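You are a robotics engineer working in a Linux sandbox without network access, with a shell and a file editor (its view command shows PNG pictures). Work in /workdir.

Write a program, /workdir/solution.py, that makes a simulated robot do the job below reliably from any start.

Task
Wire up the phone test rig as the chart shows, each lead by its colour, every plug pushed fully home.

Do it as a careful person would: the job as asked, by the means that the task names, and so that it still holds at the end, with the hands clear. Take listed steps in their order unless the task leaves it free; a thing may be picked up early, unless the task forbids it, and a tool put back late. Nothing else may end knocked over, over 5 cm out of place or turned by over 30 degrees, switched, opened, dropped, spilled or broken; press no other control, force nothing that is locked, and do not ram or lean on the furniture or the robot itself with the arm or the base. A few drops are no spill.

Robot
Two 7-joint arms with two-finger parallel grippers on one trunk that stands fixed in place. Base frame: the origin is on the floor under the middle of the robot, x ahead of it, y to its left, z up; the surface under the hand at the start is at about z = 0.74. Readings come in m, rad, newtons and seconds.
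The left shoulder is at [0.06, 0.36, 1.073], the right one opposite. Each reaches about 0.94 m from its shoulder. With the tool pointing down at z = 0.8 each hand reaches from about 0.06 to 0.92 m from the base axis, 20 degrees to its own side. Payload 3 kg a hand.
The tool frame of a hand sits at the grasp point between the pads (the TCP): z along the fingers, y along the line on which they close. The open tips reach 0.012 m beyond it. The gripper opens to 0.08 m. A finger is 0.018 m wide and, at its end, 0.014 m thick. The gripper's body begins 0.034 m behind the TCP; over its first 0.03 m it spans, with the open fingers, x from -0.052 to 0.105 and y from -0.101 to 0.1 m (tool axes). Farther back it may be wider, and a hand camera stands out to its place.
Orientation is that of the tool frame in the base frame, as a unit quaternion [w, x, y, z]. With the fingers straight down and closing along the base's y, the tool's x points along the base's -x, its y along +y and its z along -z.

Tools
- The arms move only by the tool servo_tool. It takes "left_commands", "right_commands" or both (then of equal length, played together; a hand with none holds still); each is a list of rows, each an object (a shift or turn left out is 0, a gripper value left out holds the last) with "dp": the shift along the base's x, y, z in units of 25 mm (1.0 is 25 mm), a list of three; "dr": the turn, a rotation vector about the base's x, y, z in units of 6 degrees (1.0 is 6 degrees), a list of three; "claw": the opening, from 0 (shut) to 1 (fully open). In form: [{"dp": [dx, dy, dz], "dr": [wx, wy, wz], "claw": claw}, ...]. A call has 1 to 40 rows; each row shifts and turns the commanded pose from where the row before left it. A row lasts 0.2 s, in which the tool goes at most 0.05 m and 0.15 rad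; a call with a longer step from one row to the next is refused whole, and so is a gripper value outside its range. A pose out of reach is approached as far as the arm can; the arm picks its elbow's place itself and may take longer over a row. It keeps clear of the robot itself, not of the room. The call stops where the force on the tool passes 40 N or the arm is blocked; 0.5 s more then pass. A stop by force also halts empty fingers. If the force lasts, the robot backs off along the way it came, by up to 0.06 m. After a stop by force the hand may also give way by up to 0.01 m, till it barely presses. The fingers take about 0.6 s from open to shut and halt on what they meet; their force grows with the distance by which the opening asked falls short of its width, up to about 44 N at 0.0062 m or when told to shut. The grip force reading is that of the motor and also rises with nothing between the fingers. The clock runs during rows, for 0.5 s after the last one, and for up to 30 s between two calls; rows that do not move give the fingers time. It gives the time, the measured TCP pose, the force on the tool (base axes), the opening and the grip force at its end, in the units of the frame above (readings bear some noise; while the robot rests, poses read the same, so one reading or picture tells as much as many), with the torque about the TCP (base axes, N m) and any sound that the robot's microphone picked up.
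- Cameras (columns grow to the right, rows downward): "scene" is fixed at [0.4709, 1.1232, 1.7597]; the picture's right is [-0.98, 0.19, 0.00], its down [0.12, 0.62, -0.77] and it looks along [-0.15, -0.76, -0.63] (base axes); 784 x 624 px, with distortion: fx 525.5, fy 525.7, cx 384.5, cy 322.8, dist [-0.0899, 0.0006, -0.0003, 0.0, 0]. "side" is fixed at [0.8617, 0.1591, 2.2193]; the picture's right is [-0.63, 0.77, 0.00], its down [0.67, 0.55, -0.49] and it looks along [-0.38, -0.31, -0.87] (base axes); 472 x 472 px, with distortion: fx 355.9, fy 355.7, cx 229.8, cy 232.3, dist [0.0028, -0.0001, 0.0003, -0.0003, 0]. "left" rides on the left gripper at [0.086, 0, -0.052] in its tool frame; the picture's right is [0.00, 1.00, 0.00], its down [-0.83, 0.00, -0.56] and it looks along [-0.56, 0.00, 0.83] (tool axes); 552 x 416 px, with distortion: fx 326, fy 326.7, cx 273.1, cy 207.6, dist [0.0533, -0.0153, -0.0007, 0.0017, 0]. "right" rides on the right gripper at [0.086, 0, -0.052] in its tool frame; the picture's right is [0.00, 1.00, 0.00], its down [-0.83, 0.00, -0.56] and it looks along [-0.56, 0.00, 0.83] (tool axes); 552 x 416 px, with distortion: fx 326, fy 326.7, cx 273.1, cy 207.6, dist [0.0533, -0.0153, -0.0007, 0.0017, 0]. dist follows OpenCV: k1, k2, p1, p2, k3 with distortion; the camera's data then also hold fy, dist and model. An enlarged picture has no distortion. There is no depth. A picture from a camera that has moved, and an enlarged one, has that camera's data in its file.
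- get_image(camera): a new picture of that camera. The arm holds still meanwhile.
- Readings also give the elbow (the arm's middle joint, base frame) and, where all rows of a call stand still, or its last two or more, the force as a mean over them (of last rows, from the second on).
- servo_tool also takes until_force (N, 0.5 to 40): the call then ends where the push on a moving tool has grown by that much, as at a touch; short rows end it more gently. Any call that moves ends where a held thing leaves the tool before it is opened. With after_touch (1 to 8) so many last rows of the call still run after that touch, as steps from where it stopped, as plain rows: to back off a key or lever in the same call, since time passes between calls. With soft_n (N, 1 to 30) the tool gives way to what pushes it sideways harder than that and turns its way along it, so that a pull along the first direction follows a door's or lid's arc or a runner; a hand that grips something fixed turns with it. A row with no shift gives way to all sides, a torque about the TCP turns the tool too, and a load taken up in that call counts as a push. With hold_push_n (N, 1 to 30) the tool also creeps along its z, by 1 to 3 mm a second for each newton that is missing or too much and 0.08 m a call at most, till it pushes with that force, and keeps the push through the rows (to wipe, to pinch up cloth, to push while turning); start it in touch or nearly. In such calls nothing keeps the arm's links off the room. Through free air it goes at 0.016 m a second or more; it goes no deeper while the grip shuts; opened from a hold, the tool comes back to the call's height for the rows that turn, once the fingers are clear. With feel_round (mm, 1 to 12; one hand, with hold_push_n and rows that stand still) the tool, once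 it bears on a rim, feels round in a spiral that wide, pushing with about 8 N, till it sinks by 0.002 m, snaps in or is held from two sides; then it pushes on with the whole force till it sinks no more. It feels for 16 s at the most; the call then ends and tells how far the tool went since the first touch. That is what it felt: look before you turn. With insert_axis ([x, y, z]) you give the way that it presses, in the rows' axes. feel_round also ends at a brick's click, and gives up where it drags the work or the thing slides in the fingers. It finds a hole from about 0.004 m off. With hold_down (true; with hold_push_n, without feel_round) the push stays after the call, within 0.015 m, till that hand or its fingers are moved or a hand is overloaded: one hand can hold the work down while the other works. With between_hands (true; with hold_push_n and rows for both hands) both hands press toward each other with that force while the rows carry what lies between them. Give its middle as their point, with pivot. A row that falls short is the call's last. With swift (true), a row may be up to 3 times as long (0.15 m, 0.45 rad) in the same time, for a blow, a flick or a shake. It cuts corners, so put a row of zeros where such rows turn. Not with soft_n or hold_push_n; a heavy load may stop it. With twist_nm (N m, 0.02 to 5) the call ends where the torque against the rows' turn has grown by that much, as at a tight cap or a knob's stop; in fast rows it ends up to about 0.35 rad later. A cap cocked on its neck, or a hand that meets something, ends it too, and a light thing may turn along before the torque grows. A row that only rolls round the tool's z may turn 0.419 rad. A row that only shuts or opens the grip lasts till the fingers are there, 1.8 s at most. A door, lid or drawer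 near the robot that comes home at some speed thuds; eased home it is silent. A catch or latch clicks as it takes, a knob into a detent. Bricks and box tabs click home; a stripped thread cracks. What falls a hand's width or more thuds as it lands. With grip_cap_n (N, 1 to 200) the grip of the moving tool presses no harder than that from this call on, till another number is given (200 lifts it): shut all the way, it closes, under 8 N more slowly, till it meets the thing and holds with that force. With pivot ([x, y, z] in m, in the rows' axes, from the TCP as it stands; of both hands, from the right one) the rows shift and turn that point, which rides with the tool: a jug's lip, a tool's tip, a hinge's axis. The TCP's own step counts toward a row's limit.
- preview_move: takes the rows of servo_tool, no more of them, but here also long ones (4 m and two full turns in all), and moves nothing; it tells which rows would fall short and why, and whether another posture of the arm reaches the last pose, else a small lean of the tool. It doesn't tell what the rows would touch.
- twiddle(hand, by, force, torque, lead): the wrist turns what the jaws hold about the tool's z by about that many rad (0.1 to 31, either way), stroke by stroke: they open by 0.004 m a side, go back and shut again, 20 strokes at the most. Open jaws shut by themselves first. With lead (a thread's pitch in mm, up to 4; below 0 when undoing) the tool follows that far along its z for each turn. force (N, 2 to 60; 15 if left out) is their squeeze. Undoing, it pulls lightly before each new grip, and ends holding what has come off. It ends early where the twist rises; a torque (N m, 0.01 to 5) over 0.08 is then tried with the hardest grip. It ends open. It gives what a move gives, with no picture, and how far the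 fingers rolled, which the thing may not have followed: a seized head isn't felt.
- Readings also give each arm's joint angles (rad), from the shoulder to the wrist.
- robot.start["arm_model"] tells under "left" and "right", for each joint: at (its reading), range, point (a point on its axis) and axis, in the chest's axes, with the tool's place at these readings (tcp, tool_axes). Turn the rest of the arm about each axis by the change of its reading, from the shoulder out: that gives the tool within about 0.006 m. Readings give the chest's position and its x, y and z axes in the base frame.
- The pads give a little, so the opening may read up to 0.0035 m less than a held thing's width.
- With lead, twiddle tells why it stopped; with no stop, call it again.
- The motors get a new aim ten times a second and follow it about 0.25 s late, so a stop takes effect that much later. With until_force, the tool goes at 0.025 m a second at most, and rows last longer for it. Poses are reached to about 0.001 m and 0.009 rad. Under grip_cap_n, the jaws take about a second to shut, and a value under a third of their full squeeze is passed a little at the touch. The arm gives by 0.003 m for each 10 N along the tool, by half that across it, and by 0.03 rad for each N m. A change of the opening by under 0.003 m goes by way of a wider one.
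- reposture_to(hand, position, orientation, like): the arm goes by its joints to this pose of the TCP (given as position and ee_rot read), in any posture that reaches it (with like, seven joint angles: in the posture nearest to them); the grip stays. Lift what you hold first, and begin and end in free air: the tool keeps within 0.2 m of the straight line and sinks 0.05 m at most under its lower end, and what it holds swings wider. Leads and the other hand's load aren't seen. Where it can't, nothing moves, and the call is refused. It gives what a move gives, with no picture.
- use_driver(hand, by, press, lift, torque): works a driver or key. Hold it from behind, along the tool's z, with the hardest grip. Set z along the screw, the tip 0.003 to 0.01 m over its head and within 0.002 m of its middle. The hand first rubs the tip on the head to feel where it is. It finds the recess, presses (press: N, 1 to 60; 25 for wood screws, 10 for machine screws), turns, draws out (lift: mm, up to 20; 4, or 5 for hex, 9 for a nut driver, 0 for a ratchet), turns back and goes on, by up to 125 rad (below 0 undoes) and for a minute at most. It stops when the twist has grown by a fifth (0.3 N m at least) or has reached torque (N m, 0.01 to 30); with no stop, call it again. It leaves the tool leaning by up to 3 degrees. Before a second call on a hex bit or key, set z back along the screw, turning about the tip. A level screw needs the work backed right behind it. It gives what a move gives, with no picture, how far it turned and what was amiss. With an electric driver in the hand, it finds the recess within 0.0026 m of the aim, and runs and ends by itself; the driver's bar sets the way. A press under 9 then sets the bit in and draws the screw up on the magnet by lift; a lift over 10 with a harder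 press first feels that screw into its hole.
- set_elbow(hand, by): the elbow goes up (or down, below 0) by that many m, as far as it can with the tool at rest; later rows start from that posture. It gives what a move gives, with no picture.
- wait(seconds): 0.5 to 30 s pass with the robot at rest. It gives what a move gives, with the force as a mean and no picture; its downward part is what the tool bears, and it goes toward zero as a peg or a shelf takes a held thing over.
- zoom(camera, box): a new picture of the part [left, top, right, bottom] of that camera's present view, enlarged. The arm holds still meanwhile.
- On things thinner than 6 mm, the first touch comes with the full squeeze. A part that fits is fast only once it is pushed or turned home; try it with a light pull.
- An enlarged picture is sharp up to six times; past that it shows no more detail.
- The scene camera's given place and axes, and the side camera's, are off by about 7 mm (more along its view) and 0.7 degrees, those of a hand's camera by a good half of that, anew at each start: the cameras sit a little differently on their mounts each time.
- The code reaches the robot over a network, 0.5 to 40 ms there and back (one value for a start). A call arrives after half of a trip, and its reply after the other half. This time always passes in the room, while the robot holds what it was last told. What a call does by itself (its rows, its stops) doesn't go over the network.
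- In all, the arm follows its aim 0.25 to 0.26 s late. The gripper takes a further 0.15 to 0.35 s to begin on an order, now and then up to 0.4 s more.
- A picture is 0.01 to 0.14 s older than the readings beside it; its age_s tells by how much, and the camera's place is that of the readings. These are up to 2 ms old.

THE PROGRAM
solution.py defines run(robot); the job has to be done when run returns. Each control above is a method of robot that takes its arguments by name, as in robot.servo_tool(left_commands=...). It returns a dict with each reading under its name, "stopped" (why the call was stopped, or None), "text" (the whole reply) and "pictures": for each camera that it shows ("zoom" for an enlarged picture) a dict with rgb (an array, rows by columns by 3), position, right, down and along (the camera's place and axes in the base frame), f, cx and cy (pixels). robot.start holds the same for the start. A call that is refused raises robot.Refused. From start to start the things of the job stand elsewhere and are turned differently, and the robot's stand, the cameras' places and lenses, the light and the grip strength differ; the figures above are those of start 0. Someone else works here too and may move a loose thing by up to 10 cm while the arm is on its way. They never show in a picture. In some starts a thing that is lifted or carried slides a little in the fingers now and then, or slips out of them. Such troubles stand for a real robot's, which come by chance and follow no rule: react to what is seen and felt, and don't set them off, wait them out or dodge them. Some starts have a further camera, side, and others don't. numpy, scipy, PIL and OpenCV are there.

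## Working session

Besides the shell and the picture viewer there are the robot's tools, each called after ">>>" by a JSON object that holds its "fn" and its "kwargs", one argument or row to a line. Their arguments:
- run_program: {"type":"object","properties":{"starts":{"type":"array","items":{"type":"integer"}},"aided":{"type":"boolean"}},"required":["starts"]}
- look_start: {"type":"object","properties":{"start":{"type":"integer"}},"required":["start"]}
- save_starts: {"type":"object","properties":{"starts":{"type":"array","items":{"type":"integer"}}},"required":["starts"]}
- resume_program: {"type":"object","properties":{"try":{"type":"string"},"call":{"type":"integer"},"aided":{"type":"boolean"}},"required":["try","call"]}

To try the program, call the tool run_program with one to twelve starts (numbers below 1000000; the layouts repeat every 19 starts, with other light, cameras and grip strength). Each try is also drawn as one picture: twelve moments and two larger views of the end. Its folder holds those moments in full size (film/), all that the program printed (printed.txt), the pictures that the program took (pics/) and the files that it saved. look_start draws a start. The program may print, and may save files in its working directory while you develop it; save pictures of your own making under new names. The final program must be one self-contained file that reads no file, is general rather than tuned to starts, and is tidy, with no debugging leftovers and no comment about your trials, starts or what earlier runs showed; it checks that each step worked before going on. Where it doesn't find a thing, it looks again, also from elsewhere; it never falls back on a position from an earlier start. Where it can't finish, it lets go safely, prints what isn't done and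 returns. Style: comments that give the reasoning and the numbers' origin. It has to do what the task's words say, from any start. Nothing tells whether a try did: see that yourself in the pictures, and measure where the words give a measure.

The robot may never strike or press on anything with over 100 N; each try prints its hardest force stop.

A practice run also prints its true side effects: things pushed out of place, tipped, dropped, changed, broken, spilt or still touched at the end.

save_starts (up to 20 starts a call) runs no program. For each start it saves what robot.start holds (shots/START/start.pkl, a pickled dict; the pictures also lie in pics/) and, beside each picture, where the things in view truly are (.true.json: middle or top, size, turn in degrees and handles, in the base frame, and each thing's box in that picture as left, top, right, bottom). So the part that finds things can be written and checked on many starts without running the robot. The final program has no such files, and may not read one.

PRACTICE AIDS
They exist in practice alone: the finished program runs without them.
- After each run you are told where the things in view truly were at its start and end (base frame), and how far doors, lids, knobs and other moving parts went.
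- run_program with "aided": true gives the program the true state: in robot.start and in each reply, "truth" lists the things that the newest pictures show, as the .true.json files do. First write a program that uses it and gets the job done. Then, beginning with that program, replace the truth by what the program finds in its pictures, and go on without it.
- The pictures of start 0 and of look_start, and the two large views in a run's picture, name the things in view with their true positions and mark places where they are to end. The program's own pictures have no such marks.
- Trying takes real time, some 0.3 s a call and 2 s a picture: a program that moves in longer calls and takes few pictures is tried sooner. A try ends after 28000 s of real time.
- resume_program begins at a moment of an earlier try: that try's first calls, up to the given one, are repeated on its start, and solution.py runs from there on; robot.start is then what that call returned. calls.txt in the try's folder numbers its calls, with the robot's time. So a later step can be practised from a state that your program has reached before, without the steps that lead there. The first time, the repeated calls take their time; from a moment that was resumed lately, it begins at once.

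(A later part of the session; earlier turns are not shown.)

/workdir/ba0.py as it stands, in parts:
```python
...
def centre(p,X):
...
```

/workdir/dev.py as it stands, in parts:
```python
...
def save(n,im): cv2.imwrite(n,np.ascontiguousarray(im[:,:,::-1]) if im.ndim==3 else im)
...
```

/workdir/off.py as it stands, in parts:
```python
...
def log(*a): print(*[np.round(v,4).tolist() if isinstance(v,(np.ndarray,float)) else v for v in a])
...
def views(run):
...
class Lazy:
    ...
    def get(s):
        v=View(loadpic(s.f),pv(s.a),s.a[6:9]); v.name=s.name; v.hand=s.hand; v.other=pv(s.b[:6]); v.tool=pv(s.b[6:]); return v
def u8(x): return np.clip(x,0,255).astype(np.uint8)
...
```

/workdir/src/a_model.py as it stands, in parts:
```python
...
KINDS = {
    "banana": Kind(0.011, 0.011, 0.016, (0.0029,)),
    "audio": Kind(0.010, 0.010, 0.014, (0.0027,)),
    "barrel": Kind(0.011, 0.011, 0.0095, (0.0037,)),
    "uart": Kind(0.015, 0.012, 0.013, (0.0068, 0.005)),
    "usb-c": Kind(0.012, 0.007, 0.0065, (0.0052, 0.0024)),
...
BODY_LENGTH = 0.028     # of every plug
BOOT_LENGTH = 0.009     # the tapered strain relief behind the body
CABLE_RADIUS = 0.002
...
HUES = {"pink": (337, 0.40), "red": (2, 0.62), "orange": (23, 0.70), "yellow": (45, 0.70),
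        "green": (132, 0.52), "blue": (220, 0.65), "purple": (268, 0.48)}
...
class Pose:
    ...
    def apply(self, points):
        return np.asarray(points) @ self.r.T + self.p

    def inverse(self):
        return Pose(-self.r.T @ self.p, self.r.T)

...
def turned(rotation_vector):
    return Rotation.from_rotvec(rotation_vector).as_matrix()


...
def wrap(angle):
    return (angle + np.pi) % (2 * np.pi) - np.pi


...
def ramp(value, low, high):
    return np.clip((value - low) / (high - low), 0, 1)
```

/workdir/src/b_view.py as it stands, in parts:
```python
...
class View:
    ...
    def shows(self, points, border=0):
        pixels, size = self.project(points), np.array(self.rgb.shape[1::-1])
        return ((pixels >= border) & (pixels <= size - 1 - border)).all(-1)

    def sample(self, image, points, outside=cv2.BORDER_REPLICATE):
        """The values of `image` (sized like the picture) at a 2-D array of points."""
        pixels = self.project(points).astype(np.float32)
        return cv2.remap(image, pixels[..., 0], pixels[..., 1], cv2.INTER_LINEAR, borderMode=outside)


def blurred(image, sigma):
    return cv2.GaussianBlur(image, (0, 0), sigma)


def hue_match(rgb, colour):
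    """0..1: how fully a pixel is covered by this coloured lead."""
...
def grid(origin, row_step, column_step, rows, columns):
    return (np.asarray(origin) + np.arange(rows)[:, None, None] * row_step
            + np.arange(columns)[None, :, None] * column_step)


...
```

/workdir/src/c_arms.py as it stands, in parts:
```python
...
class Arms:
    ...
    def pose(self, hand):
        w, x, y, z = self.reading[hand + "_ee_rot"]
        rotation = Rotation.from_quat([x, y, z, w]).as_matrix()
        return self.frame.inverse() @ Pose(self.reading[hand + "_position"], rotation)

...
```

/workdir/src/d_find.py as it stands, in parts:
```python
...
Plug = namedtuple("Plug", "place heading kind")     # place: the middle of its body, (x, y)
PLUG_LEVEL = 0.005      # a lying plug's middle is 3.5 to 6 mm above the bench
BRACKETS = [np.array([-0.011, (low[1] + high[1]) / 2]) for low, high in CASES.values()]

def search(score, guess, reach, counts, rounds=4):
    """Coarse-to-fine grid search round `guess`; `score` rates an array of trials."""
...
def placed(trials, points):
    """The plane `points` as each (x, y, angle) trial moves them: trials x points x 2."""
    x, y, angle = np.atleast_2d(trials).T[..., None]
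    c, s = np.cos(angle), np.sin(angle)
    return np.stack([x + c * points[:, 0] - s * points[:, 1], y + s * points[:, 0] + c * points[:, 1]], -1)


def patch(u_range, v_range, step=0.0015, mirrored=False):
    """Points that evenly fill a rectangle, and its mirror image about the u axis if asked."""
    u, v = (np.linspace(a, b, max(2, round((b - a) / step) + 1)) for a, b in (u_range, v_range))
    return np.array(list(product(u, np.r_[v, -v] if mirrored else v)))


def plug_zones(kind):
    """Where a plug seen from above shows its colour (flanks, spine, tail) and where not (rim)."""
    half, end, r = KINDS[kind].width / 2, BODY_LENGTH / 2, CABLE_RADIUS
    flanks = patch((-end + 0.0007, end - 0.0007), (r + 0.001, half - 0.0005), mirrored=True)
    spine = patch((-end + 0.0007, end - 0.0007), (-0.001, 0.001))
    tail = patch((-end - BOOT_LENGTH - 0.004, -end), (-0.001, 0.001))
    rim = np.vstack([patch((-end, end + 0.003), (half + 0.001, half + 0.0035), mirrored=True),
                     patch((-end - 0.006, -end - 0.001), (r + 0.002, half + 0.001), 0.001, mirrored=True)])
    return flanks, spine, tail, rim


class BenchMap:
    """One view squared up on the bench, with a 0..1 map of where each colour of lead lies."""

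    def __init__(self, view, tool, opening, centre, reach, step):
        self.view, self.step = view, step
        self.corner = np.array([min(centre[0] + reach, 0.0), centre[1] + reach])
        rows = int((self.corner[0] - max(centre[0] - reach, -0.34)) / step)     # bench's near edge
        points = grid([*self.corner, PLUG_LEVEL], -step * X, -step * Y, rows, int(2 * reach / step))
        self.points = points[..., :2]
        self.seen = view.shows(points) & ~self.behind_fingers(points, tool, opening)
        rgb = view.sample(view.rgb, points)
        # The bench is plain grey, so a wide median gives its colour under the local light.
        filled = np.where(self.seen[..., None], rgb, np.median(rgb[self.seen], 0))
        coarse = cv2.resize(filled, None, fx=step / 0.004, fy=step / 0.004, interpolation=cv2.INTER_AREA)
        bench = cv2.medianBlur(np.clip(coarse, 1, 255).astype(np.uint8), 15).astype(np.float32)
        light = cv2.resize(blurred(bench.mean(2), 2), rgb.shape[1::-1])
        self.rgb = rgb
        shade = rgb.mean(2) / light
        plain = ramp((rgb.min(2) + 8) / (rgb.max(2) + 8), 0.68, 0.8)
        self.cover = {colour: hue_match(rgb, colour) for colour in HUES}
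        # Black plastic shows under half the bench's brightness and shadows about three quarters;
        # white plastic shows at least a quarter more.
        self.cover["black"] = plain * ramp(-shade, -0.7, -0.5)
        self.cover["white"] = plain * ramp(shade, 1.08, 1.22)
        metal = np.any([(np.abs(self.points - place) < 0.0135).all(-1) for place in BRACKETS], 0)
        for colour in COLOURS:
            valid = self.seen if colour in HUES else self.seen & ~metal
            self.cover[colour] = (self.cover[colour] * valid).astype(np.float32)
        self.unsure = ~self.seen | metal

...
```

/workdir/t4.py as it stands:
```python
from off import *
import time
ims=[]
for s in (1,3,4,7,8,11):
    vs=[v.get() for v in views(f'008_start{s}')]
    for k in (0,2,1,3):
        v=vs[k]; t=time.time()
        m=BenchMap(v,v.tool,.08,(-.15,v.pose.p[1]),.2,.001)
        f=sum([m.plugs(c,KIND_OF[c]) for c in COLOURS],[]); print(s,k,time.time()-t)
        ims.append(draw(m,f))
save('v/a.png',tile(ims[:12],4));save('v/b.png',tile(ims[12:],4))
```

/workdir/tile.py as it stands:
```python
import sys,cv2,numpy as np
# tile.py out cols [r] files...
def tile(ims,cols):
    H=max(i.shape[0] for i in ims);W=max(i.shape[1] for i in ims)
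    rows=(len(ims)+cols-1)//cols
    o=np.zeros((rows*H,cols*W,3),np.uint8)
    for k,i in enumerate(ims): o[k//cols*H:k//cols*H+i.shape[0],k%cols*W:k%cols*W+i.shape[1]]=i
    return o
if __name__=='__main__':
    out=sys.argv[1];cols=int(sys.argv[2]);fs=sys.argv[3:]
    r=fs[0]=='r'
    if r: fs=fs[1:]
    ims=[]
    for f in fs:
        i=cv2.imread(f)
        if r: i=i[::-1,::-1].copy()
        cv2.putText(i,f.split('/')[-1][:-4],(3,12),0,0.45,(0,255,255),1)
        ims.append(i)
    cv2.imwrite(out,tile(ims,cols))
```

View /workdir/v/a.png

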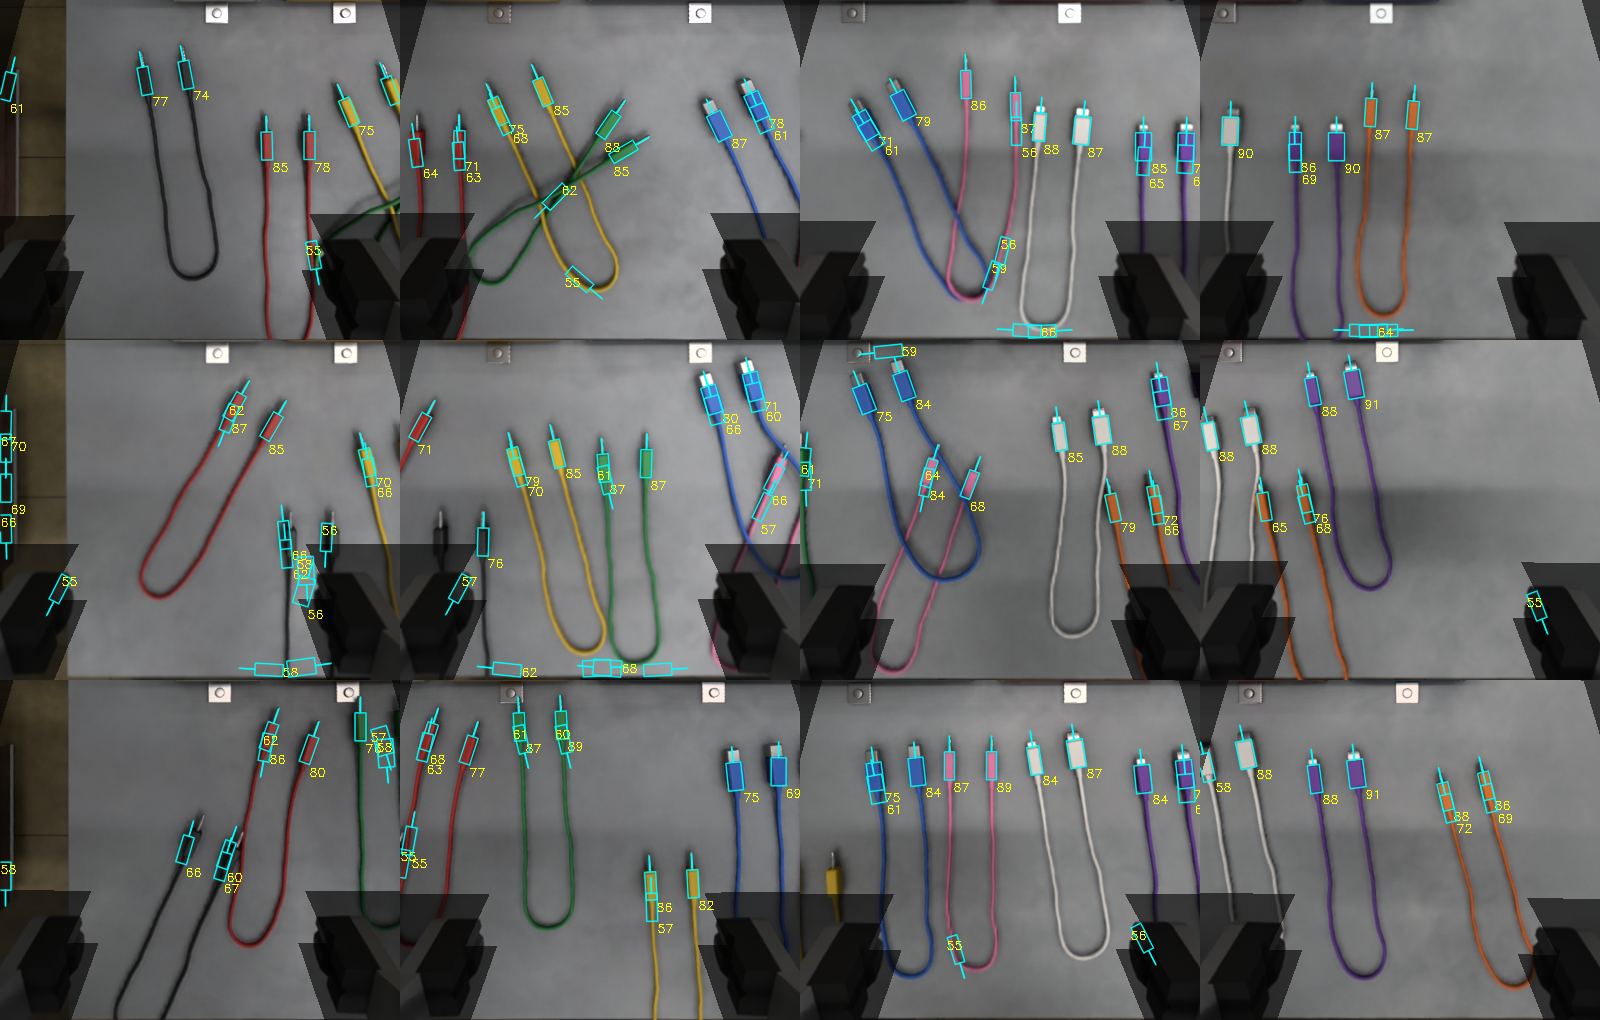

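View /workdir/v/b.png

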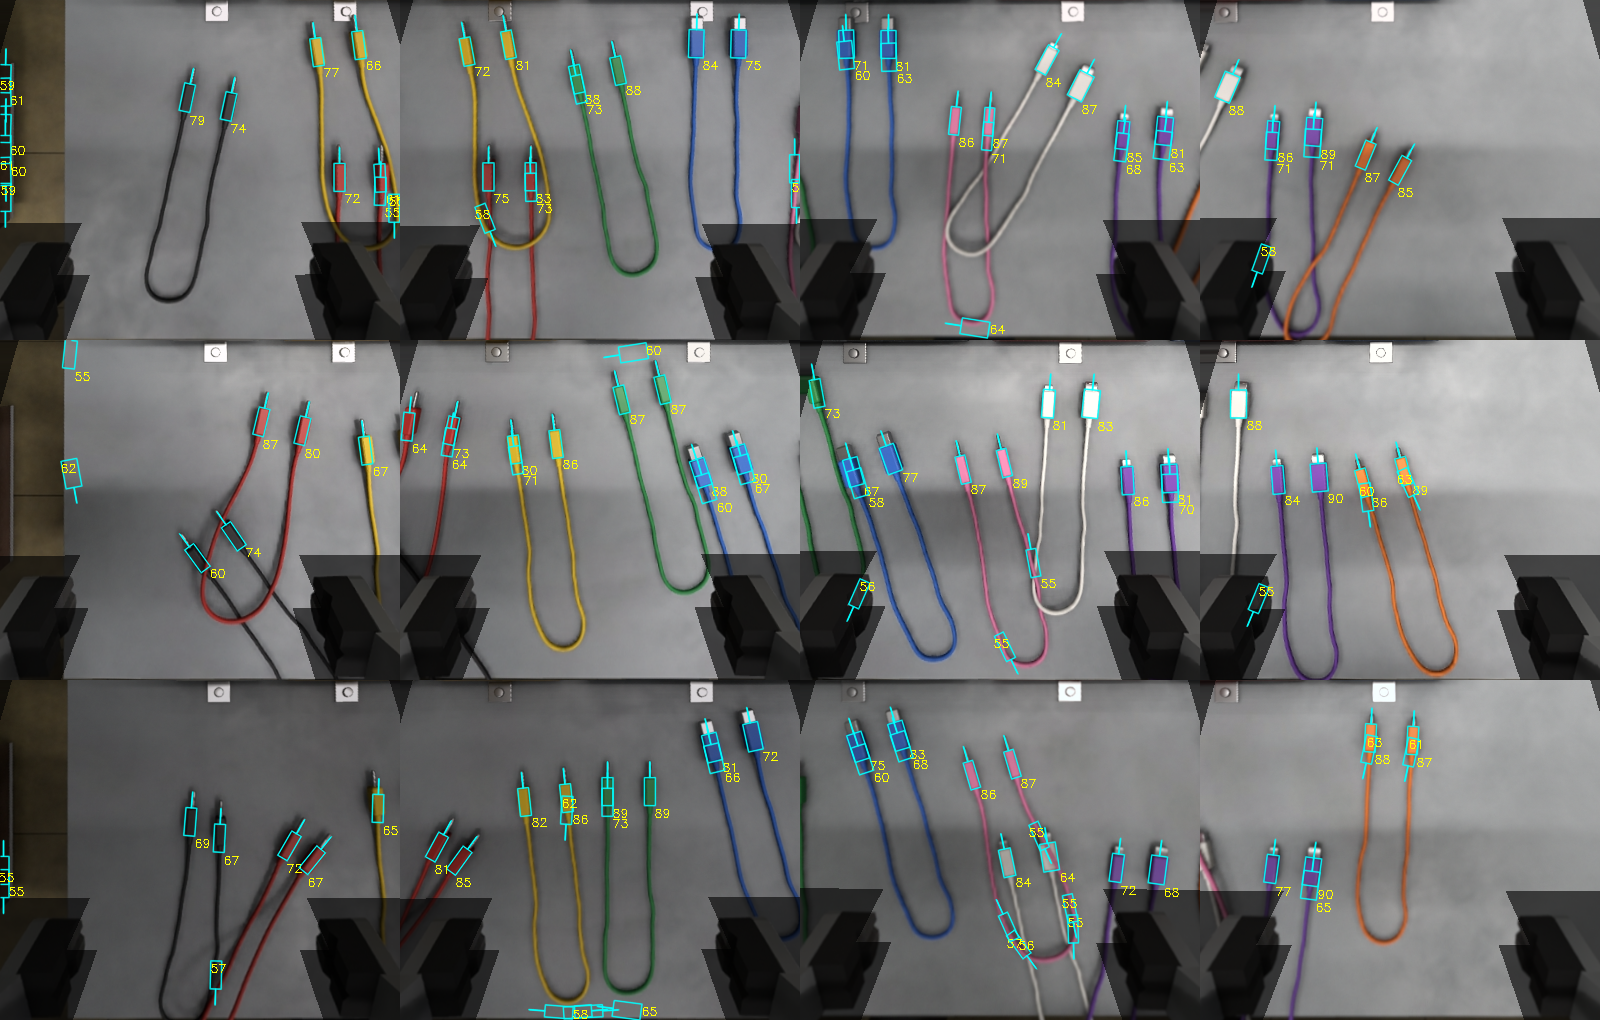

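```bash
cd /workdir; python3 - <<'EOF'
s=open('src/d_find.py').read()
a=s.index('def plug_zones'); 
s=s[:a]+'''def plug_zones(kind):
    """Seen from above, a plug shows its colour on its flanks and tail, and not round them."""
    half, end, r = KINDS[kind].width / 2, BODY_LENGTH / 2, CABLE_RADIUS
    flanks = patch((0.001 - end, end - 0.001), (r + 0.001, half - 0.0005), (0.002, 0.001), mirrored=True)
    rim = patch((-end, end + 0.004), (half + 0.001, half + 0.003), (0.003, 0.001), mirrored=True)
    shoulders = patch((-end - 0.007, -end - 0.001), (r + 0.0015, half + 0.001), (0.0015, 0.0015), mirrored=True)
    tail = patch((-end - BOOT_LENGTH - 0.005, -end), (-0.0008, 0.0008), (0.002, 0.002))
    return flanks, rim, shoulders, tail


class BenchMap:
    """One view squared up on the bench, with a 0..1 map of where each colour of lead lies."""

    def __init__(self, view, tool, opening, centre, reach, step):
        self.view, self.step = view, step
        self.corner = np.array([min(centre[0] + reach, 0.0), centre[1] + reach])
        rows = int((self.corner[0] - max(centre[0] - reach, BENCH_EDGE[0])) / step)
        points = grid([*self.corner, PLUG_LEVEL], -step * X, -step * Y, rows, int(2 * reach / step))
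        self.points = points[..., :2]
        self.seen = (view.shows(points) & (points[..., 1] < BENCH_EDGE[1])
                     & ~self.behind_fingers(points, tool, opening))
        self.rgb = rgb = view.sample(view.rgb, points)
        plain = ramp((rgb.min(2) + 8) / (rgb.max(2) + 8), 0.68, 0.8)
        shade = rgb.mean(2) / self.bench_light(rgb.mean(2), self.seen & (plain > 0.9))
        self.cover = {colour: hue_match(rgb, colour) for colour in HUES}
        # Black plastic shows under half the bench's brightness and shadows about three quarters;
        # white plastic shows at least a quarter more. So do the cases' metal brackets.
        self.metal = np.any([(np.abs(self.points - place) < 0.0135).all(-1) for place in BRACKETS], 0)
        self.cover["black"] = plain * ramp(-shade, -0.66, -0.48) * ~self.metal
        self.cover["white"] = plain * ramp(shade, 1.08, 1.24) * ~self.metal
        self.cover = {colour: (cover * self.seen).astype(np.float32) for colour, cover in self.cover.items()}

    def behind_fingers(self, points, tool, opening):
        eye = tool.inverse().apply(self.view.pose.p)
        rays = tool.inverse().apply(points) - eye
        hidden = False
        for face in (0.011, -0.013):        # the fingers' near and far faces, with some room to spare
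            hits = eye + rays * ((face - eye[0]) / np.minimum(rays[..., :1], -1e-6))
            hidden |= (hits[..., 2] < 0.014) & (np.abs(hits[..., 1]) > opening / 2 - 0.005)
        return hidden

    def bench_light(self, grey, bare):
        """The bench's own brightness: a median over 6 cm, too wide for a lead to sway it."""
        size = tuple(int(n * self.step / 0.004) for n in grey.shape[::-1])
        weight, total = (cv2.resize(image.astype(np.float32), size, interpolation=cv2.INTER_AREA)
                         for image in (bare, bare * grey))
        nearby = blurred(total, 4) / (blurred(weight, 4) + 1e-9)
        coarse = cv2.medianBlur(np.clip(total + (1 - weight) * nearby, 1, 255).astype(np.uint8), 15)
        return cv2.resize(blurred(coarse.astype(np.float32), 1.5), grey.shape[::-1])

    def at(self, image, places):
        pixels = ((self.corner - places) / self.step).astype(np.float32)
        return cv2.remap(image, pixels[..., 1], pixels[..., 0], cv2.INTER_LINEAR)

    def footprint(self, image, height):
        """Seen at a slant a body looks wider; keep only what both its top and its foot cover."""
        slant = (self.points - self.view.pose.p[:2]) / (self.view.pose.p[2] - PLUG_LEVEL)
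        return np.minimum(*(self.at(image, self.points + (level - PLUG_LEVEL) * slant)
                            for level in (0.002, height - 0.002)))

    def plugs(self, colour, kinds):
        """The plugs of this colour, best match first, each with its score (about 0.9 at best)."""
        own = blurred(self.cover[colour], 0.0005 / self.step)
        # What lies under another lead may or may not be this one.
        others = np.max([self.cover[other] for other in HUES if other != colour], 0)
        maybe = np.maximum(own, 0.5 * others)
        sure, solid = (self.footprint(image, KINDS[kinds[0]].height) for image in (own, maybe))
        # Blurred by 3 mm a cable alone stays near 0.5, while a plug's body comes close to 1.
        thick = np.minimum(blurred(sure, 0.003 / self.step) + 0.25, blurred(solid, 0.003 / self.step))
        found = []
        for _ in range(8):
            if thick.max() < 0.55:
                break
            seed = self.points[np.unravel_index(thick.argmax(), thick.shape)]
            thick[np.linalg.norm(self.points - seed, axis=-1) < 0.009] = 0
            score, plug = max((self.fit_plug(solid, maybe, seed, kind) for kind in kinds), key=lambda f: f[0])
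            shown = self.at(sure, placed([*plug.place, plug.heading], plug_zones(plug.kind)[0])).mean()
            if score > 0.42 and shown > 0.3 and not any(overlap(plug, other) for _, other in found):
                found.append((score, plug))
                offsets = (self.points - plug.place) @ turned(plug.heading * Z)[:2, :2]
                thick[(np.abs(offsets) < (0.024, KINDS[plug.kind].width / 2 + 0.002)).all(-1)] = 0
        return sorted(found, key=lambda f: -f[0])

    def fit_plug(self, solid, outline, seed, kind):
        flanks, rim, shoulders, tail = plug_zones(kind)
        around = np.vstack([flanks, rim, shoulders])
        weights = np.concatenate([np.full(len(zone), weight / len(zone))
                                  for zone, weight in ((flanks, 1), (rim, -0.6), (shoulders, -0.4))])

        def score(trials):
            return (self.at(solid, placed(trials, around)) @ weights
                    + 0.3 * (self.at(outline, placed(trials, tail)).mean(1) - 1))

        fit, best = search(score, np.array([*seed, 0]), (0.01, 0.01, np.pi), (9, 9, 25))
        return float(best), Plug(fit[:2], wrap(fit[2]), kind)


def overlap(a, b):
    along, across = np.abs((a.place - b.place) @ turned(b.heading * Z)[:2, :2])
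    return along < 0.022 and across < 0.008
'''
s=s.replace('''def patch(u_range, v_range, step=0.0015, mirrored=False):''','''def patch(u_range, v_range, steps, mirrored=False):''').replace('''for a, b in (u_range, v_range))''','''
            for (a, b), step in zip((u_range, v_range), steps))''').replace('+ 1)) \n','+ 1))\n')
s=s.replace('''BRACKETS =''','''BENCH_EDGE = (-0.325, 0.125)    # 1 cm inside its near edge and its left edge
BRACKETS =''')
open('src/d_find.py','w').write(s)
EOF
python3 t4.py | tail -3
```

```text
11 2 1.6500773429870605
11 1 1.6248276233673096
11 3 0.9603304862976074
```

View /workdir/v/a.png

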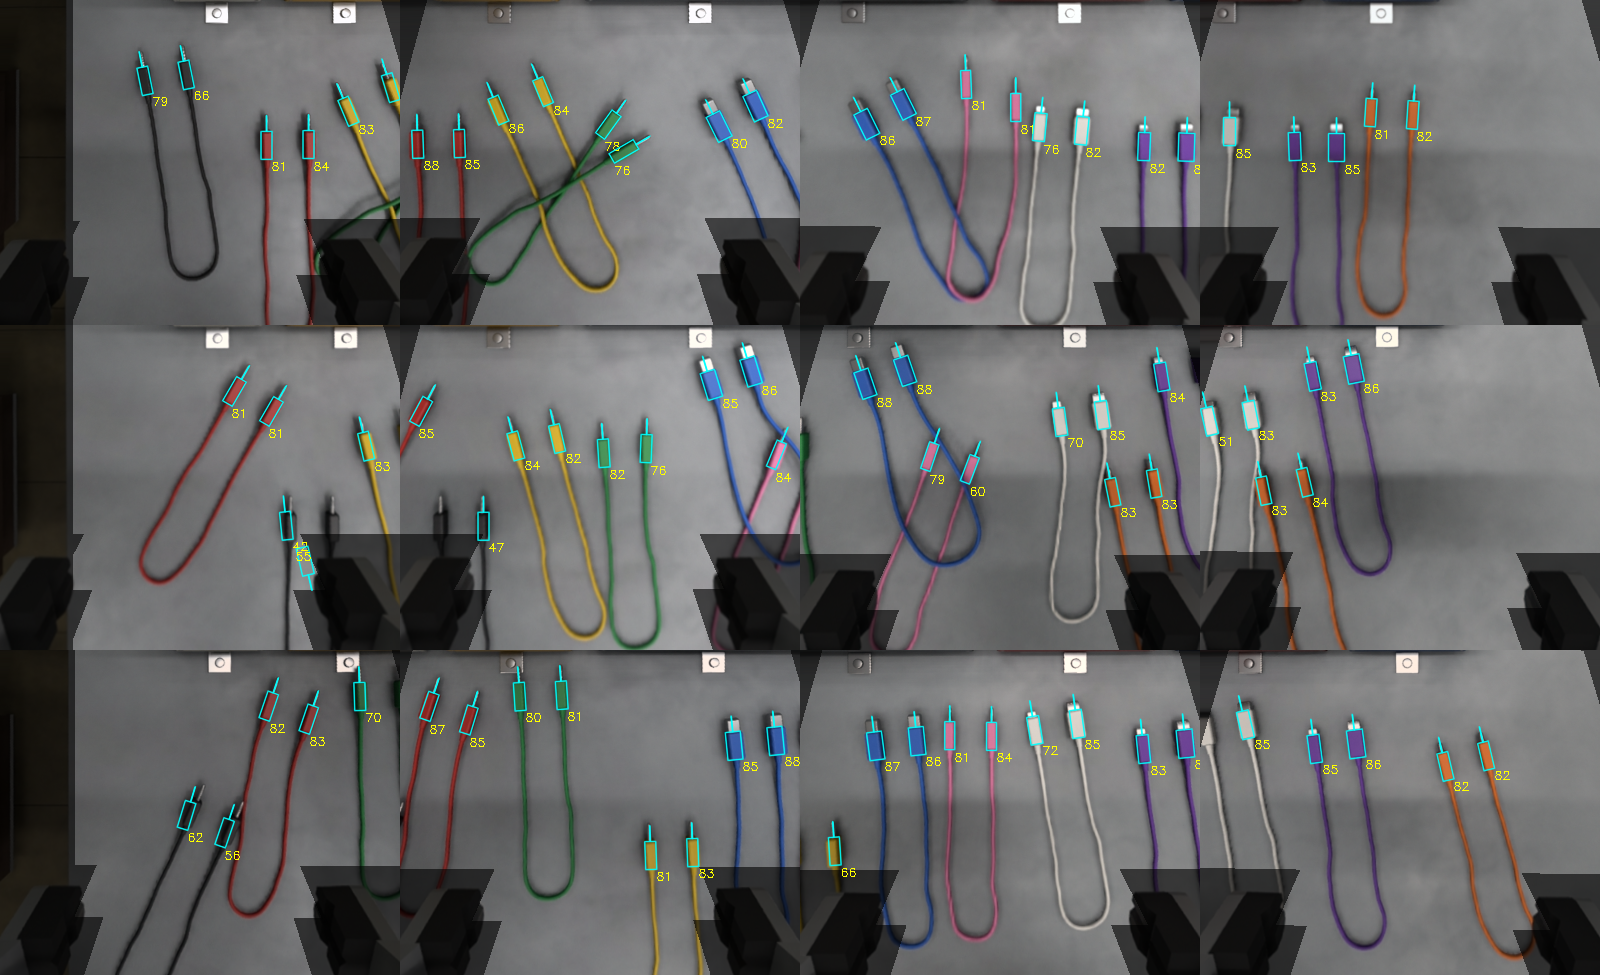

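View /workdir/v/b.png

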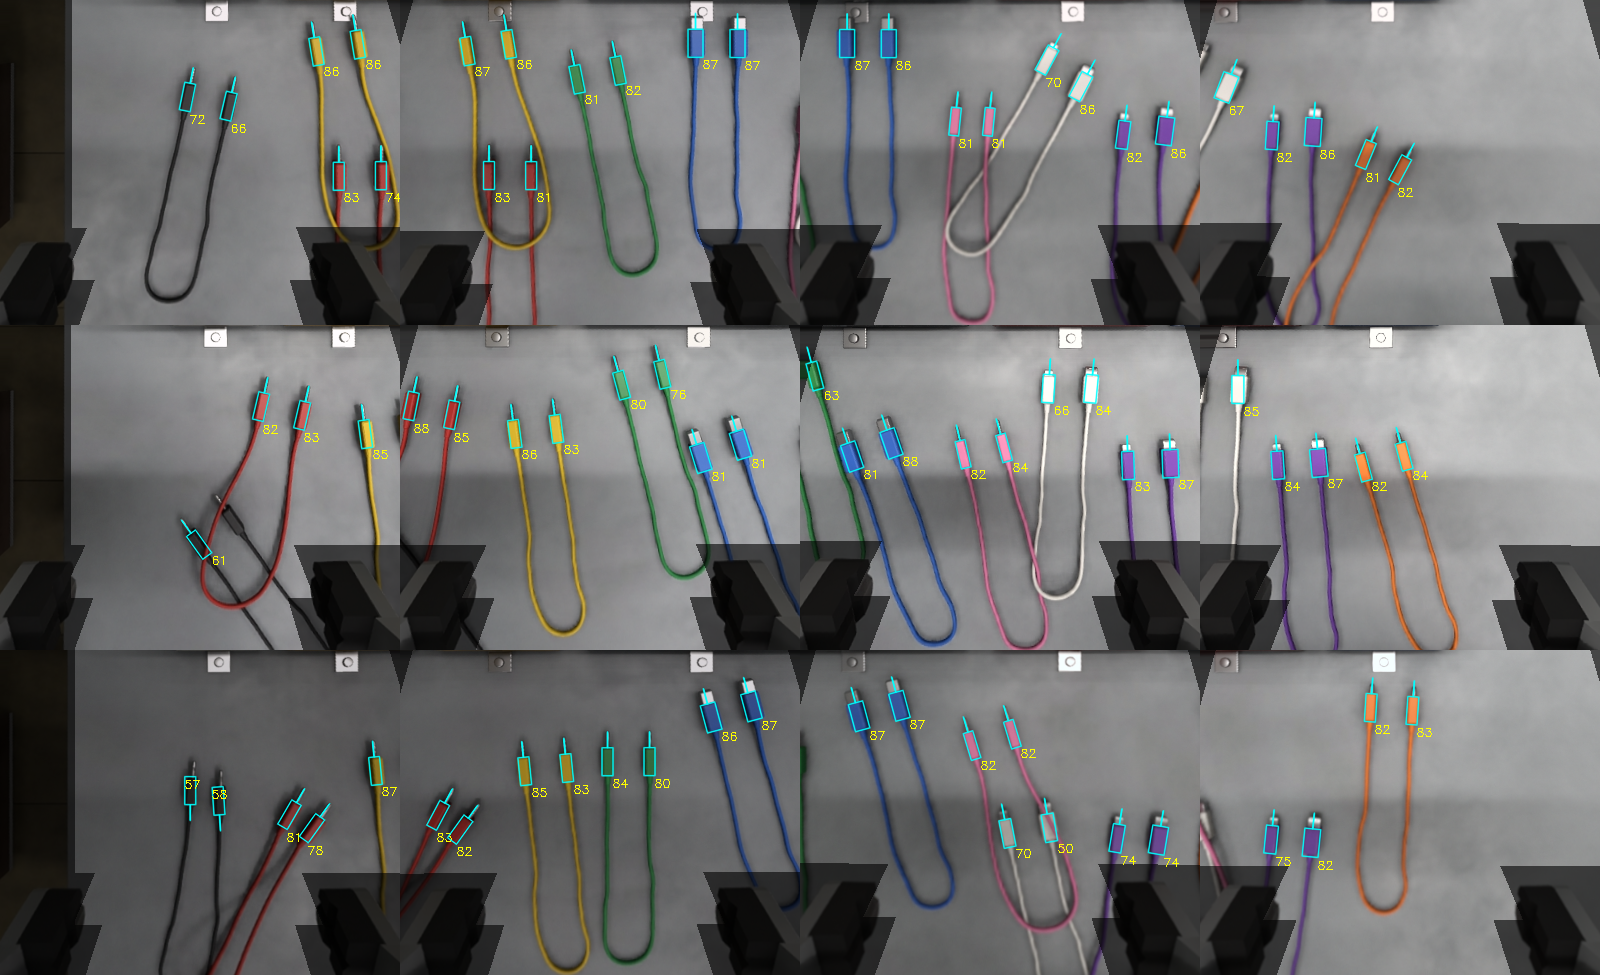

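```bash
cd /workdir; cat > t5.py <<'EOF'
from off import *
ims=[];ims2=[]
for s,k,c in ((1,0,(-.08,.035)),(3,2,(-.19,-.11)),(3,0,(-.2,-.11)),(4,0,(-.17,-.01)),(8,0,(-.2,-.02)),(11,0,(-.15,0)),(11,4,(-.14,0)),(7,4,(-.1,0))):
    v=views(f'008_start{s}')[k].get()
    m=BenchMap(v,v.tool,.08,c,.05,.0005)
    g=m.rgb.mean(2); sh=g/m.bench_light(g,m.seen)
    ims.append(u8(m.rgb/m.bench_light(g,m.seen)[...,None]*200)[:200]); ims2.append(cv2.applyColorMap(u8(np.round(sh*10)*23),cv2.COLORMAP_JET)[:200,:,::-1])
bar=cv2.applyColorMap(u8(np.repeat(np.arange(11),18)[None].repeat(30,0)*23),cv2.COLORMAP_JET)[:,:,::-1]
save('v/a.png',cv2.resize(tile(ims[:4]+ims2[:4]+ims[4:]+ims2[4:]+[bar],4)[:830],None,fx=1.5,fy=1.5))
EOF
python3 t5.py
```

```text
(no output)
```

View /workdir/v/a.png

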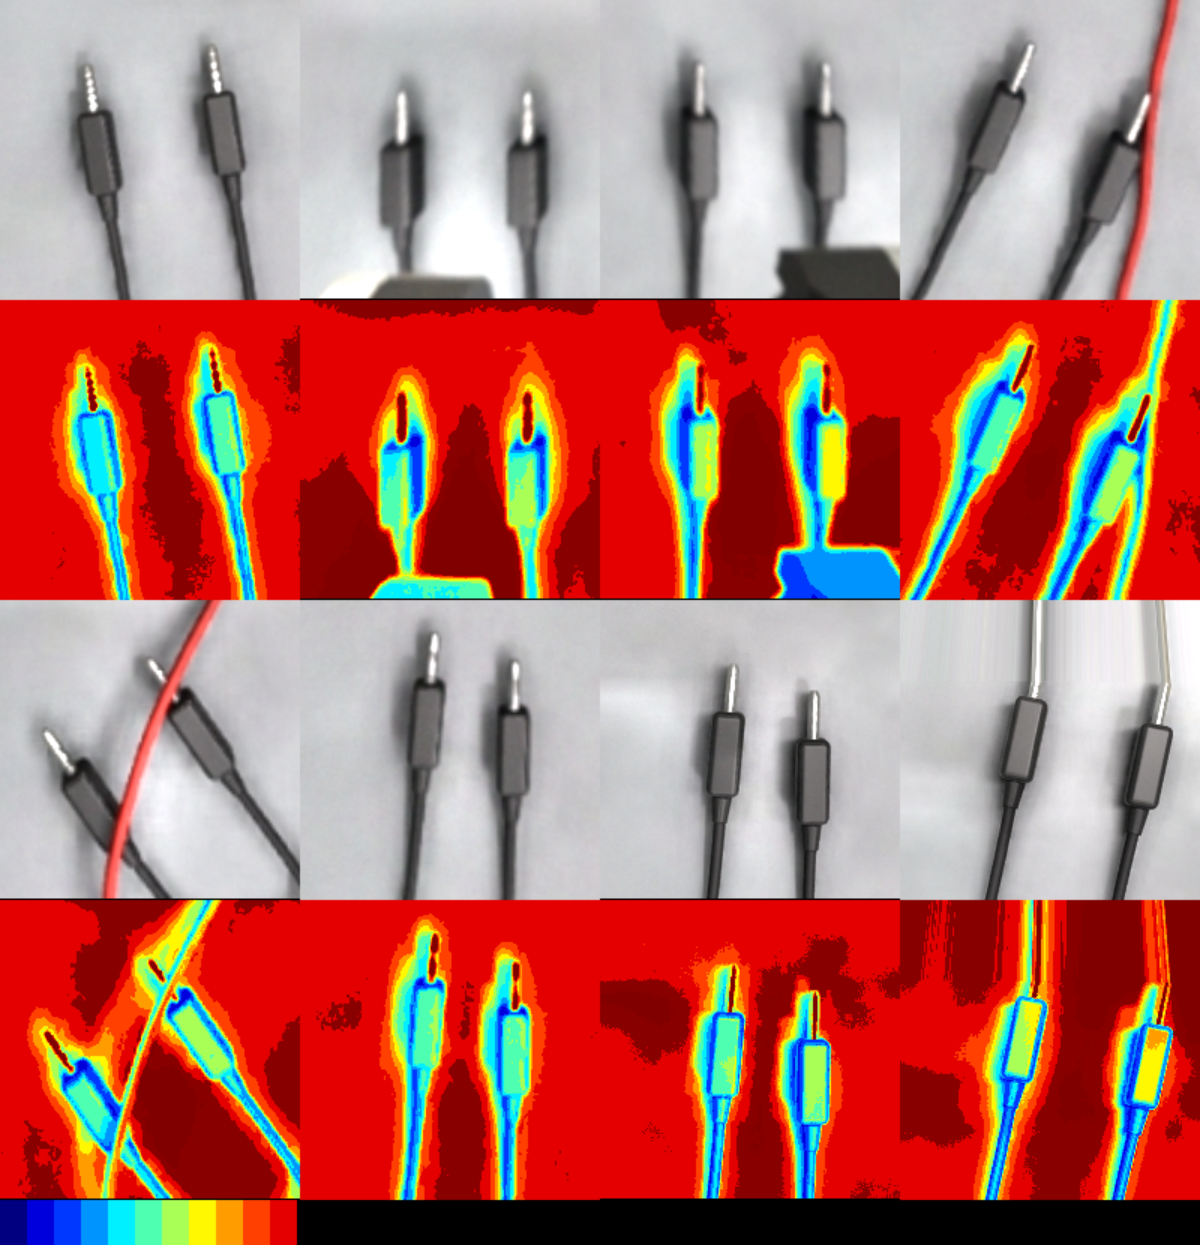

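```bash
cd /workdir; python3 - <<'EOF'
s=open('src/d_find.py').read()
s=s.replace('''        shade = rgb.mean(2) / self.bench_light(rgb.mean(2), self.seen & (plain > 0.9))
''','''        grey, bare = rgb.mean(2), self.seen & (plain > 0.9)
        bare &= np.abs(grey / self.bench_light(grey, bare) - 1) < 0.15
        shade = grey / self.bench_light(grey, bare)
''')
s=s.replace('''ramp(-shade, -0.66, -0.48) * ~self.metal''','''self.blackness(shade) * ~self.metal''')
s=s.replace('''    def at(self, image''','''    def blackness(self, shade):
        """Black plastic has a sheen on top, but close up a very dark edge all round encloses it."""
        disc = cv2.getStructuringElement(cv2.MORPH_ELLIPSE, (int(0.009 / self.step) | 1,) * 2)
        enclosed = cv2.morphologyEx(shade, cv2.MORPH_OPEN, disc)
        return ramp(-np.where(shade < 0.85, enclosed, shade), -B0, -B1)

    def at(self, image''')
s=s.replace('''def plug_zones(kind):''','''B0, B1 = 0.76, 0.56
def plug_zones(kind, colour=None):''')
s=s.replace('''    return flanks, rim, shoulders, tail
''','''    clear = end + KINDS[kind].tip * (colour == "white")     # bright metal passes for white
    tip = patch((clear + 0.002, clear + 0.012), (-0.0004, 0.0004), (0.002, 0.002))
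    return flanks, rim, shoulders, tail, tip
''')
s=s.replace('self.fit_plug(solid, maybe, seed, kind)','self.fit_plug(solid, maybe, seed, kind, colour)').replace('''def fit_plug(self, solid, outline, seed, kind):
        flanks, rim, shoulders, tail = plug_zones(kind)''','''def fit_plug(self, solid, outline, seed, kind, colour):
        flanks, rim, shoulders, tail, tip = plug_zones(kind, colour)''')
s=s.replace('''+ 0.3 * (self.at(outline, placed(trials, tail)).mean(1) - 1))''','''+ 0.3 * (self.at(outline, placed(trials, tail)).mean(1) - 1)
                    - 0.25 * self.at(outline, placed(trials, tip)).mean(1))''')
s=s.replace('score > 0.42 and','score > THR and').replace('B0, B1 =','THR=0.42\nB0, B1 =')
open('src/d_find.py','w').write(s)
EOF
cat > t6.py <<'EOF'
import off
from off import *
off.THR=0.25
for off.B0,off.B1 in ((.76,.56),(.8,.65),(.7,.55)):
  print(off.B0,off.B1); ims=[]
  for s in (1,3,4,7,8,11):
    V=views(f'008_start{s}')
    for k in (0,2,4):
        v=V[k].get()
        m=BenchMap(v,v.tool,.08,(-.15,v.pose.p[1]),.2,.001) if k<4 else BenchMap(v,v.tool,.08,(-.12,0),.07,.0005)
        f=m.plugs('black',['banana'])
        print(s,k,' '.join('%d(%d,%d,%d)'%(a*100,*(p.place*1e3),np.degrees(p.heading)) for a,p in f))
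EOF
python3 t6.py
```

```text
0.76 0.56
1 0 71(-80,52,7) 64(-75,10,7) 31(-141,-63,174) 31(-111,2,-165)
1 2 40(-259,-118,153) 33(0,-384,82) 31(1,-420,-82) 30(0,-308,84) 28(1,-248,82)
1 4 41(-98,49,13) 38(-137,-62,3) 38(-100,8,11) 36(-146,-3,-165) 35(-122,1,-165)
3 0 58(-201,-91,-5) 54(-197,-131,-176)
3 2 71(-198,-136,1) 50(-195,-94,174) 26(-5,-260,97)
3 4 
4 0 51(-163,10,-28) 40(-173,-24,148)
4 2 33(1,-324,-82) 32(1,-251,82) 31(0,-290,84) 30(1,-383,82)
4 4 60(-163,9,-26) 46(-175,-27,155)
7 0 64(-96,9,-13) 59(-105,-31,-15) 29(-134,20,163)
7 2 
7 4 58(-98,9,-13) 57(-106,-31,-15) 35(-151,-17,163) 33(-141,21,163)
8 0 64(-193,-36,35) 45(-216,-1,35) 31(-240,-71,28) 27(0,-89,80) 26(-5,4,-99)
8 2 30(-4,-403,-95) 30(1,-381,82) 27(0,-91,82) 25(-114,-335,14)
8 4 
11 0 57(-152,-19,-5) 46(-289,-17,-16) 43(-138,13,168)
11 2 30(1,-382,82) 29(1,-419,-82) 27(1,-248,82)
11 4 44(-141,8,-176) 43(-148,-15,170)
0.8 0.65
1 0 66(-81,52,7) 58(-75,10,7) 31(0,-90,80) 31(-113,2,-165) 27(-127,-107,-15) 25(0,6,-86) 25(-127,-65,-16)
1 2 41(-259,-118,153) 34(-5,-383,97) 33(-5,-310,95) 33(-5,-420,-97) 32(0,-96,80) 30(1,-243,82) 25(-159,-238,163)
1 4 50(-100,49,11) 45(-100,8,11) 37(-135,-62,3) 36(-147,-3,-165) 35(-122,1,-165)
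3 0 59(-201,-91,-5) 55(-195,-129,-180) 30(0,-93,80) 25(-74,-76,-45)
3 2 70(-198,-136,1) 55(-194,-95,176) 33(0,-251,82) 32(-5,-273,-95) 26(-263,-116,164)
3 4 
4 0 46(-156,13,146) 42(-172,-24,148)
4 2 33(0,-383,84) 32(0,-289,-84) 31(-4,-252,95) 30(1,-415,-82) 30(-5,-328,-97)
4 4 49(-173,-26,155) 46(-160,12,-13)
7 0 53(-97,9,-13) 49(-108,-30,-15) 29(-135,20,163) 26(-5,-122,-99)
7 2 31(1,-119,-82) 28(1,-96,82)
7 4 50(-107,-30,-16) 45(-97,9,-13) 33(-141,21,163) 32(-142,-19,163)
8 0 62(-195,-37,35) 36(-214,0,1) 35(-5,7,-97) 34(-240,-71,28) 29(-5,-89,-99) 26(-5,-42,99)
8 2 33(1,-383,82) 32(-5,-422,-97) 31(0,-87,82)
8 4 
11 0 53(-152,-19,-5) 50(-141,8,-7) 47(-291,-16,-18) 31(-5,-83,95) 25(0,6,-86)
11 2 33(1,-383,82) 33(1,-421,-82) 32(-167,-107,127) 31(-5,-83,95) 29(-6,-122,-97) 27(-4,-251,97) 27(-5,-329,-99)
11 4 54(-142,9,-7) 44(-151,-15,9) 26(-176,9,-180)
0.7 0.55
1 0 74(-80,52,7) 67(-75,10,7) 31(-110,2,-165)
1 2 39(-259,-118,153) 32(1,-384,82) 29(-5,-421,-97) 29(0,-308,84) 26(1,-249,82) 25(0,-93,80)
1 4 37(-96,49,11) 36(-100,9,13) 35(-136,4,-178)
3 0 57(-199,-91,-3) 53(-197,-131,-176)
3 2 72(-198,-136,0) 46(-191,-94,0)
3 4 
4 0 53(-163,9,-28) 43(-178,-24,-13) 33(-216,-7,151) 29(-199,30,-15)
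4 2 32(1,-324,-82) 30(1,-287,82) 28(1,-248,82) 27(1,-413,-82)
4 4 63(-162,9,-26) 48(-176,-27,155)
7 0 71(-95,9,-13) 66(-105,-31,-15)
7 2 
7 4 65(-97,9,-15) 61(-106,-31,-15) 35(-150,-18,161)
8 0 65(-194,-36,35) 50(-217,-1,35) 31(-240,-71,28) 26(0,-92,80) 25(1,22,82)
8 2 32(1,-384,82) 29(-5,-418,-95)
8 4 
11 0 60(-151,-20,-3) 46(-140,8,-176) 45(-289,-17,-16)
11 2 29(1,-382,82) 27(1,-422,-82) 27(-5,-404,-97) 26(-171,-110,138)
11 4 48(-141,8,-176) 44(-149,-15,172)
```

```bash
cd /workdir; cat > t6.py <<'EOF'
import off
from off import *
off.THR=0.25
def v1(self,sh): return ramp(-sh,-.8,-.62)
def v2(self,sh): return ramp(-sh,-.8,-.62)*(1-ramp(sh-blurred(sh,.0015/self.step),.06,.15))
def v3(self,sh): return ramp(-sh,-.85,-.5)
def v4(self,sh):
    # shadows are soft: require nearness to a sharp edge
    g=np.log(sh+.05); e=np.abs(blurred(g,.0004/self.step)-blurred(g,.001/self.step))
    return ramp(-sh,-.82,-.65)*(.5+.5*ramp(blurred(e,.002/self.step),.02,.05))
data=[]
for s in (1,3,4,7,8,11):
    V=views(f'008_start{s}')
    for k in (0,2,4): data.append((s,k,V[k].get()))
for fn in (v1,v2,v3,v4):
  BenchMap.blackness=fn; print(fn.__name__)
  for s,k,v in data:
        m=BenchMap(v,v.tool,.08,(-.15,v.pose.p[1]),.2,.001) if k<4 else BenchMap(v,v.tool,.08,(-.12,0),.07,.0005)
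        f=[(a,p) for a,p in m.plugs('black',['banana']) if p.place[0]<-.01]
        if f: print(s,k,' '.join('%d(%d,%d,%d)'%(a*100,*(p.place*1e3),np.degrees(p.heading)) for a,p in f[:3]),end=' | ')
  print()
EOF
python3 t6.py
```

```text
v1
1 0 69(-80,52,7) 61(-75,10,7) 32(-141,-63,174) | 1 2 41(-259,-118,153) | 1 4 46(-100,49,13) 42(-100,8,11) 40(-137,-62,3) | 3 0 59(-202,-91,-5) 52(-196,-129,-180) | 3 2 70(-198,-136,1) 50(-195,-95,174) 25(-263,-116,166) | 4 0 48(-163,10,-28) 44(-172,-24,148) | 4 4 49(-175,-26,157) 47(-161,12,-13) | 7 0 58(-96,9,-13) 55(-106,-31,-15) | 7 4 48(-99,10,-13) 45(-106,-27,-1) 36(-151,-17,163) | 8 0 65(-195,-37,35) 43(-214,0,-1) 32(-239,-70,28) | 11 0 54(-152,-19,-5) 41(-140,12,5) 36(-299,-15,-180) | 11 2 28(-170,-109,136) | 11 4 57(-142,9,-7) 52(-151,-19,-5) 26(-176,9,-180) | 
v2
1 0 64(-81,51,9) 59(-75,10,7) 32(-141,-63,174) | 1 2 41(-259,-118,153) | 1 4 42(-100,48,11) 41(-138,-62,3) 38(-101,7,9) | 3 0 59(-201,-91,-5) 52(-195,-129,-180) | 3 2 68(-198,-136,1) 48(-195,-95,174) 25(-263,-116,166) | 4 0 49(-164,10,-28) 44(-172,-24,148) | 4 4 48(-175,-26,157) 47(-161,12,-13) | 7 0 58(-98,9,-13) 54(-106,-31,-15) | 7 4 46(-100,13,-3) 42(-110,-30,-15) 32(-143,-19,163) | 8 0 62(-195,-37,35) 41(-215,0,-1) 32(-79,-58,161) | 11 0 54(-151,-19,-5) 41(-140,12,5) 38(-295,-15,-18) | 11 2 28(-170,-109,136) | 11 4 51(-153,-19,-5) 38(-141,9,-180) | 
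v3
1 0 68(-81,51,9) 59(-75,10,7) 30(-200,-9,16) | 1 2 39(-259,-118,153) | 1 4 43(-100,48,11) 40(-100,8,11) 36(-147,-2,-165) | 3 0 41(-197,-129,-180) 38(-199,-87,9) | 3 2 63(-199,-136,1) 43(-194,-94,176) | 4 0 49(-163,10,-28) 39(-173,-24,148) | 4 4 55(-163,9,-26) 45(-175,-26,155) | 7 0 60(-96,9,-13) 55(-106,-31,-15) 33(-155,25,159) | 7 4 43(-97,9,-13) 40(-110,-30,-15) 32(-145,-19,163) | 8 0 60(-195,-37,35) 50(-218,-1,35) 30(-238,-70,28) | 11 0 55(-142,8,-7) 53(-151,-20,-3) 33(-300,-15,-180) | 11 4 49(-151,-19,-5) 40(-141,8,-176) 26(-176,9,-180) | 
v4
1 0 67(-81,52,7) 41(-74,10,-163) 35(-210,-16,-165) | 1 4 50(-100,48,11) 44(-100,8,11) 36(-146,-2,3) | 3 0 51(-201,-91,-3) 32(-194,-133,-174) | 3 2 57(-200,-136,1) 40(-197,-95,174) | 4 0 45(-163,9,-26) 33(-221,-5,149) 33(-208,33,149) | 4 4 61(-163,9,-26) 43(-175,-30,161) | 7 0 57(-96,9,-13) 54(-106,-31,-15) 33(-150,-17,161) | 7 4 54(-97,9,-13) 51(-107,-31,-15) 36(-151,-17,163) | 8 0 61(-195,-37,35) 39(-215,0,33) 32(-239,-70,28) | 11 0 55(-152,-20,-3) 53(-141,8,-7) 35(-295,-15,178) | 11 4 54(-151,-19,-3) 41(-140,8,-176) 25(-176,9,-180) | 
```

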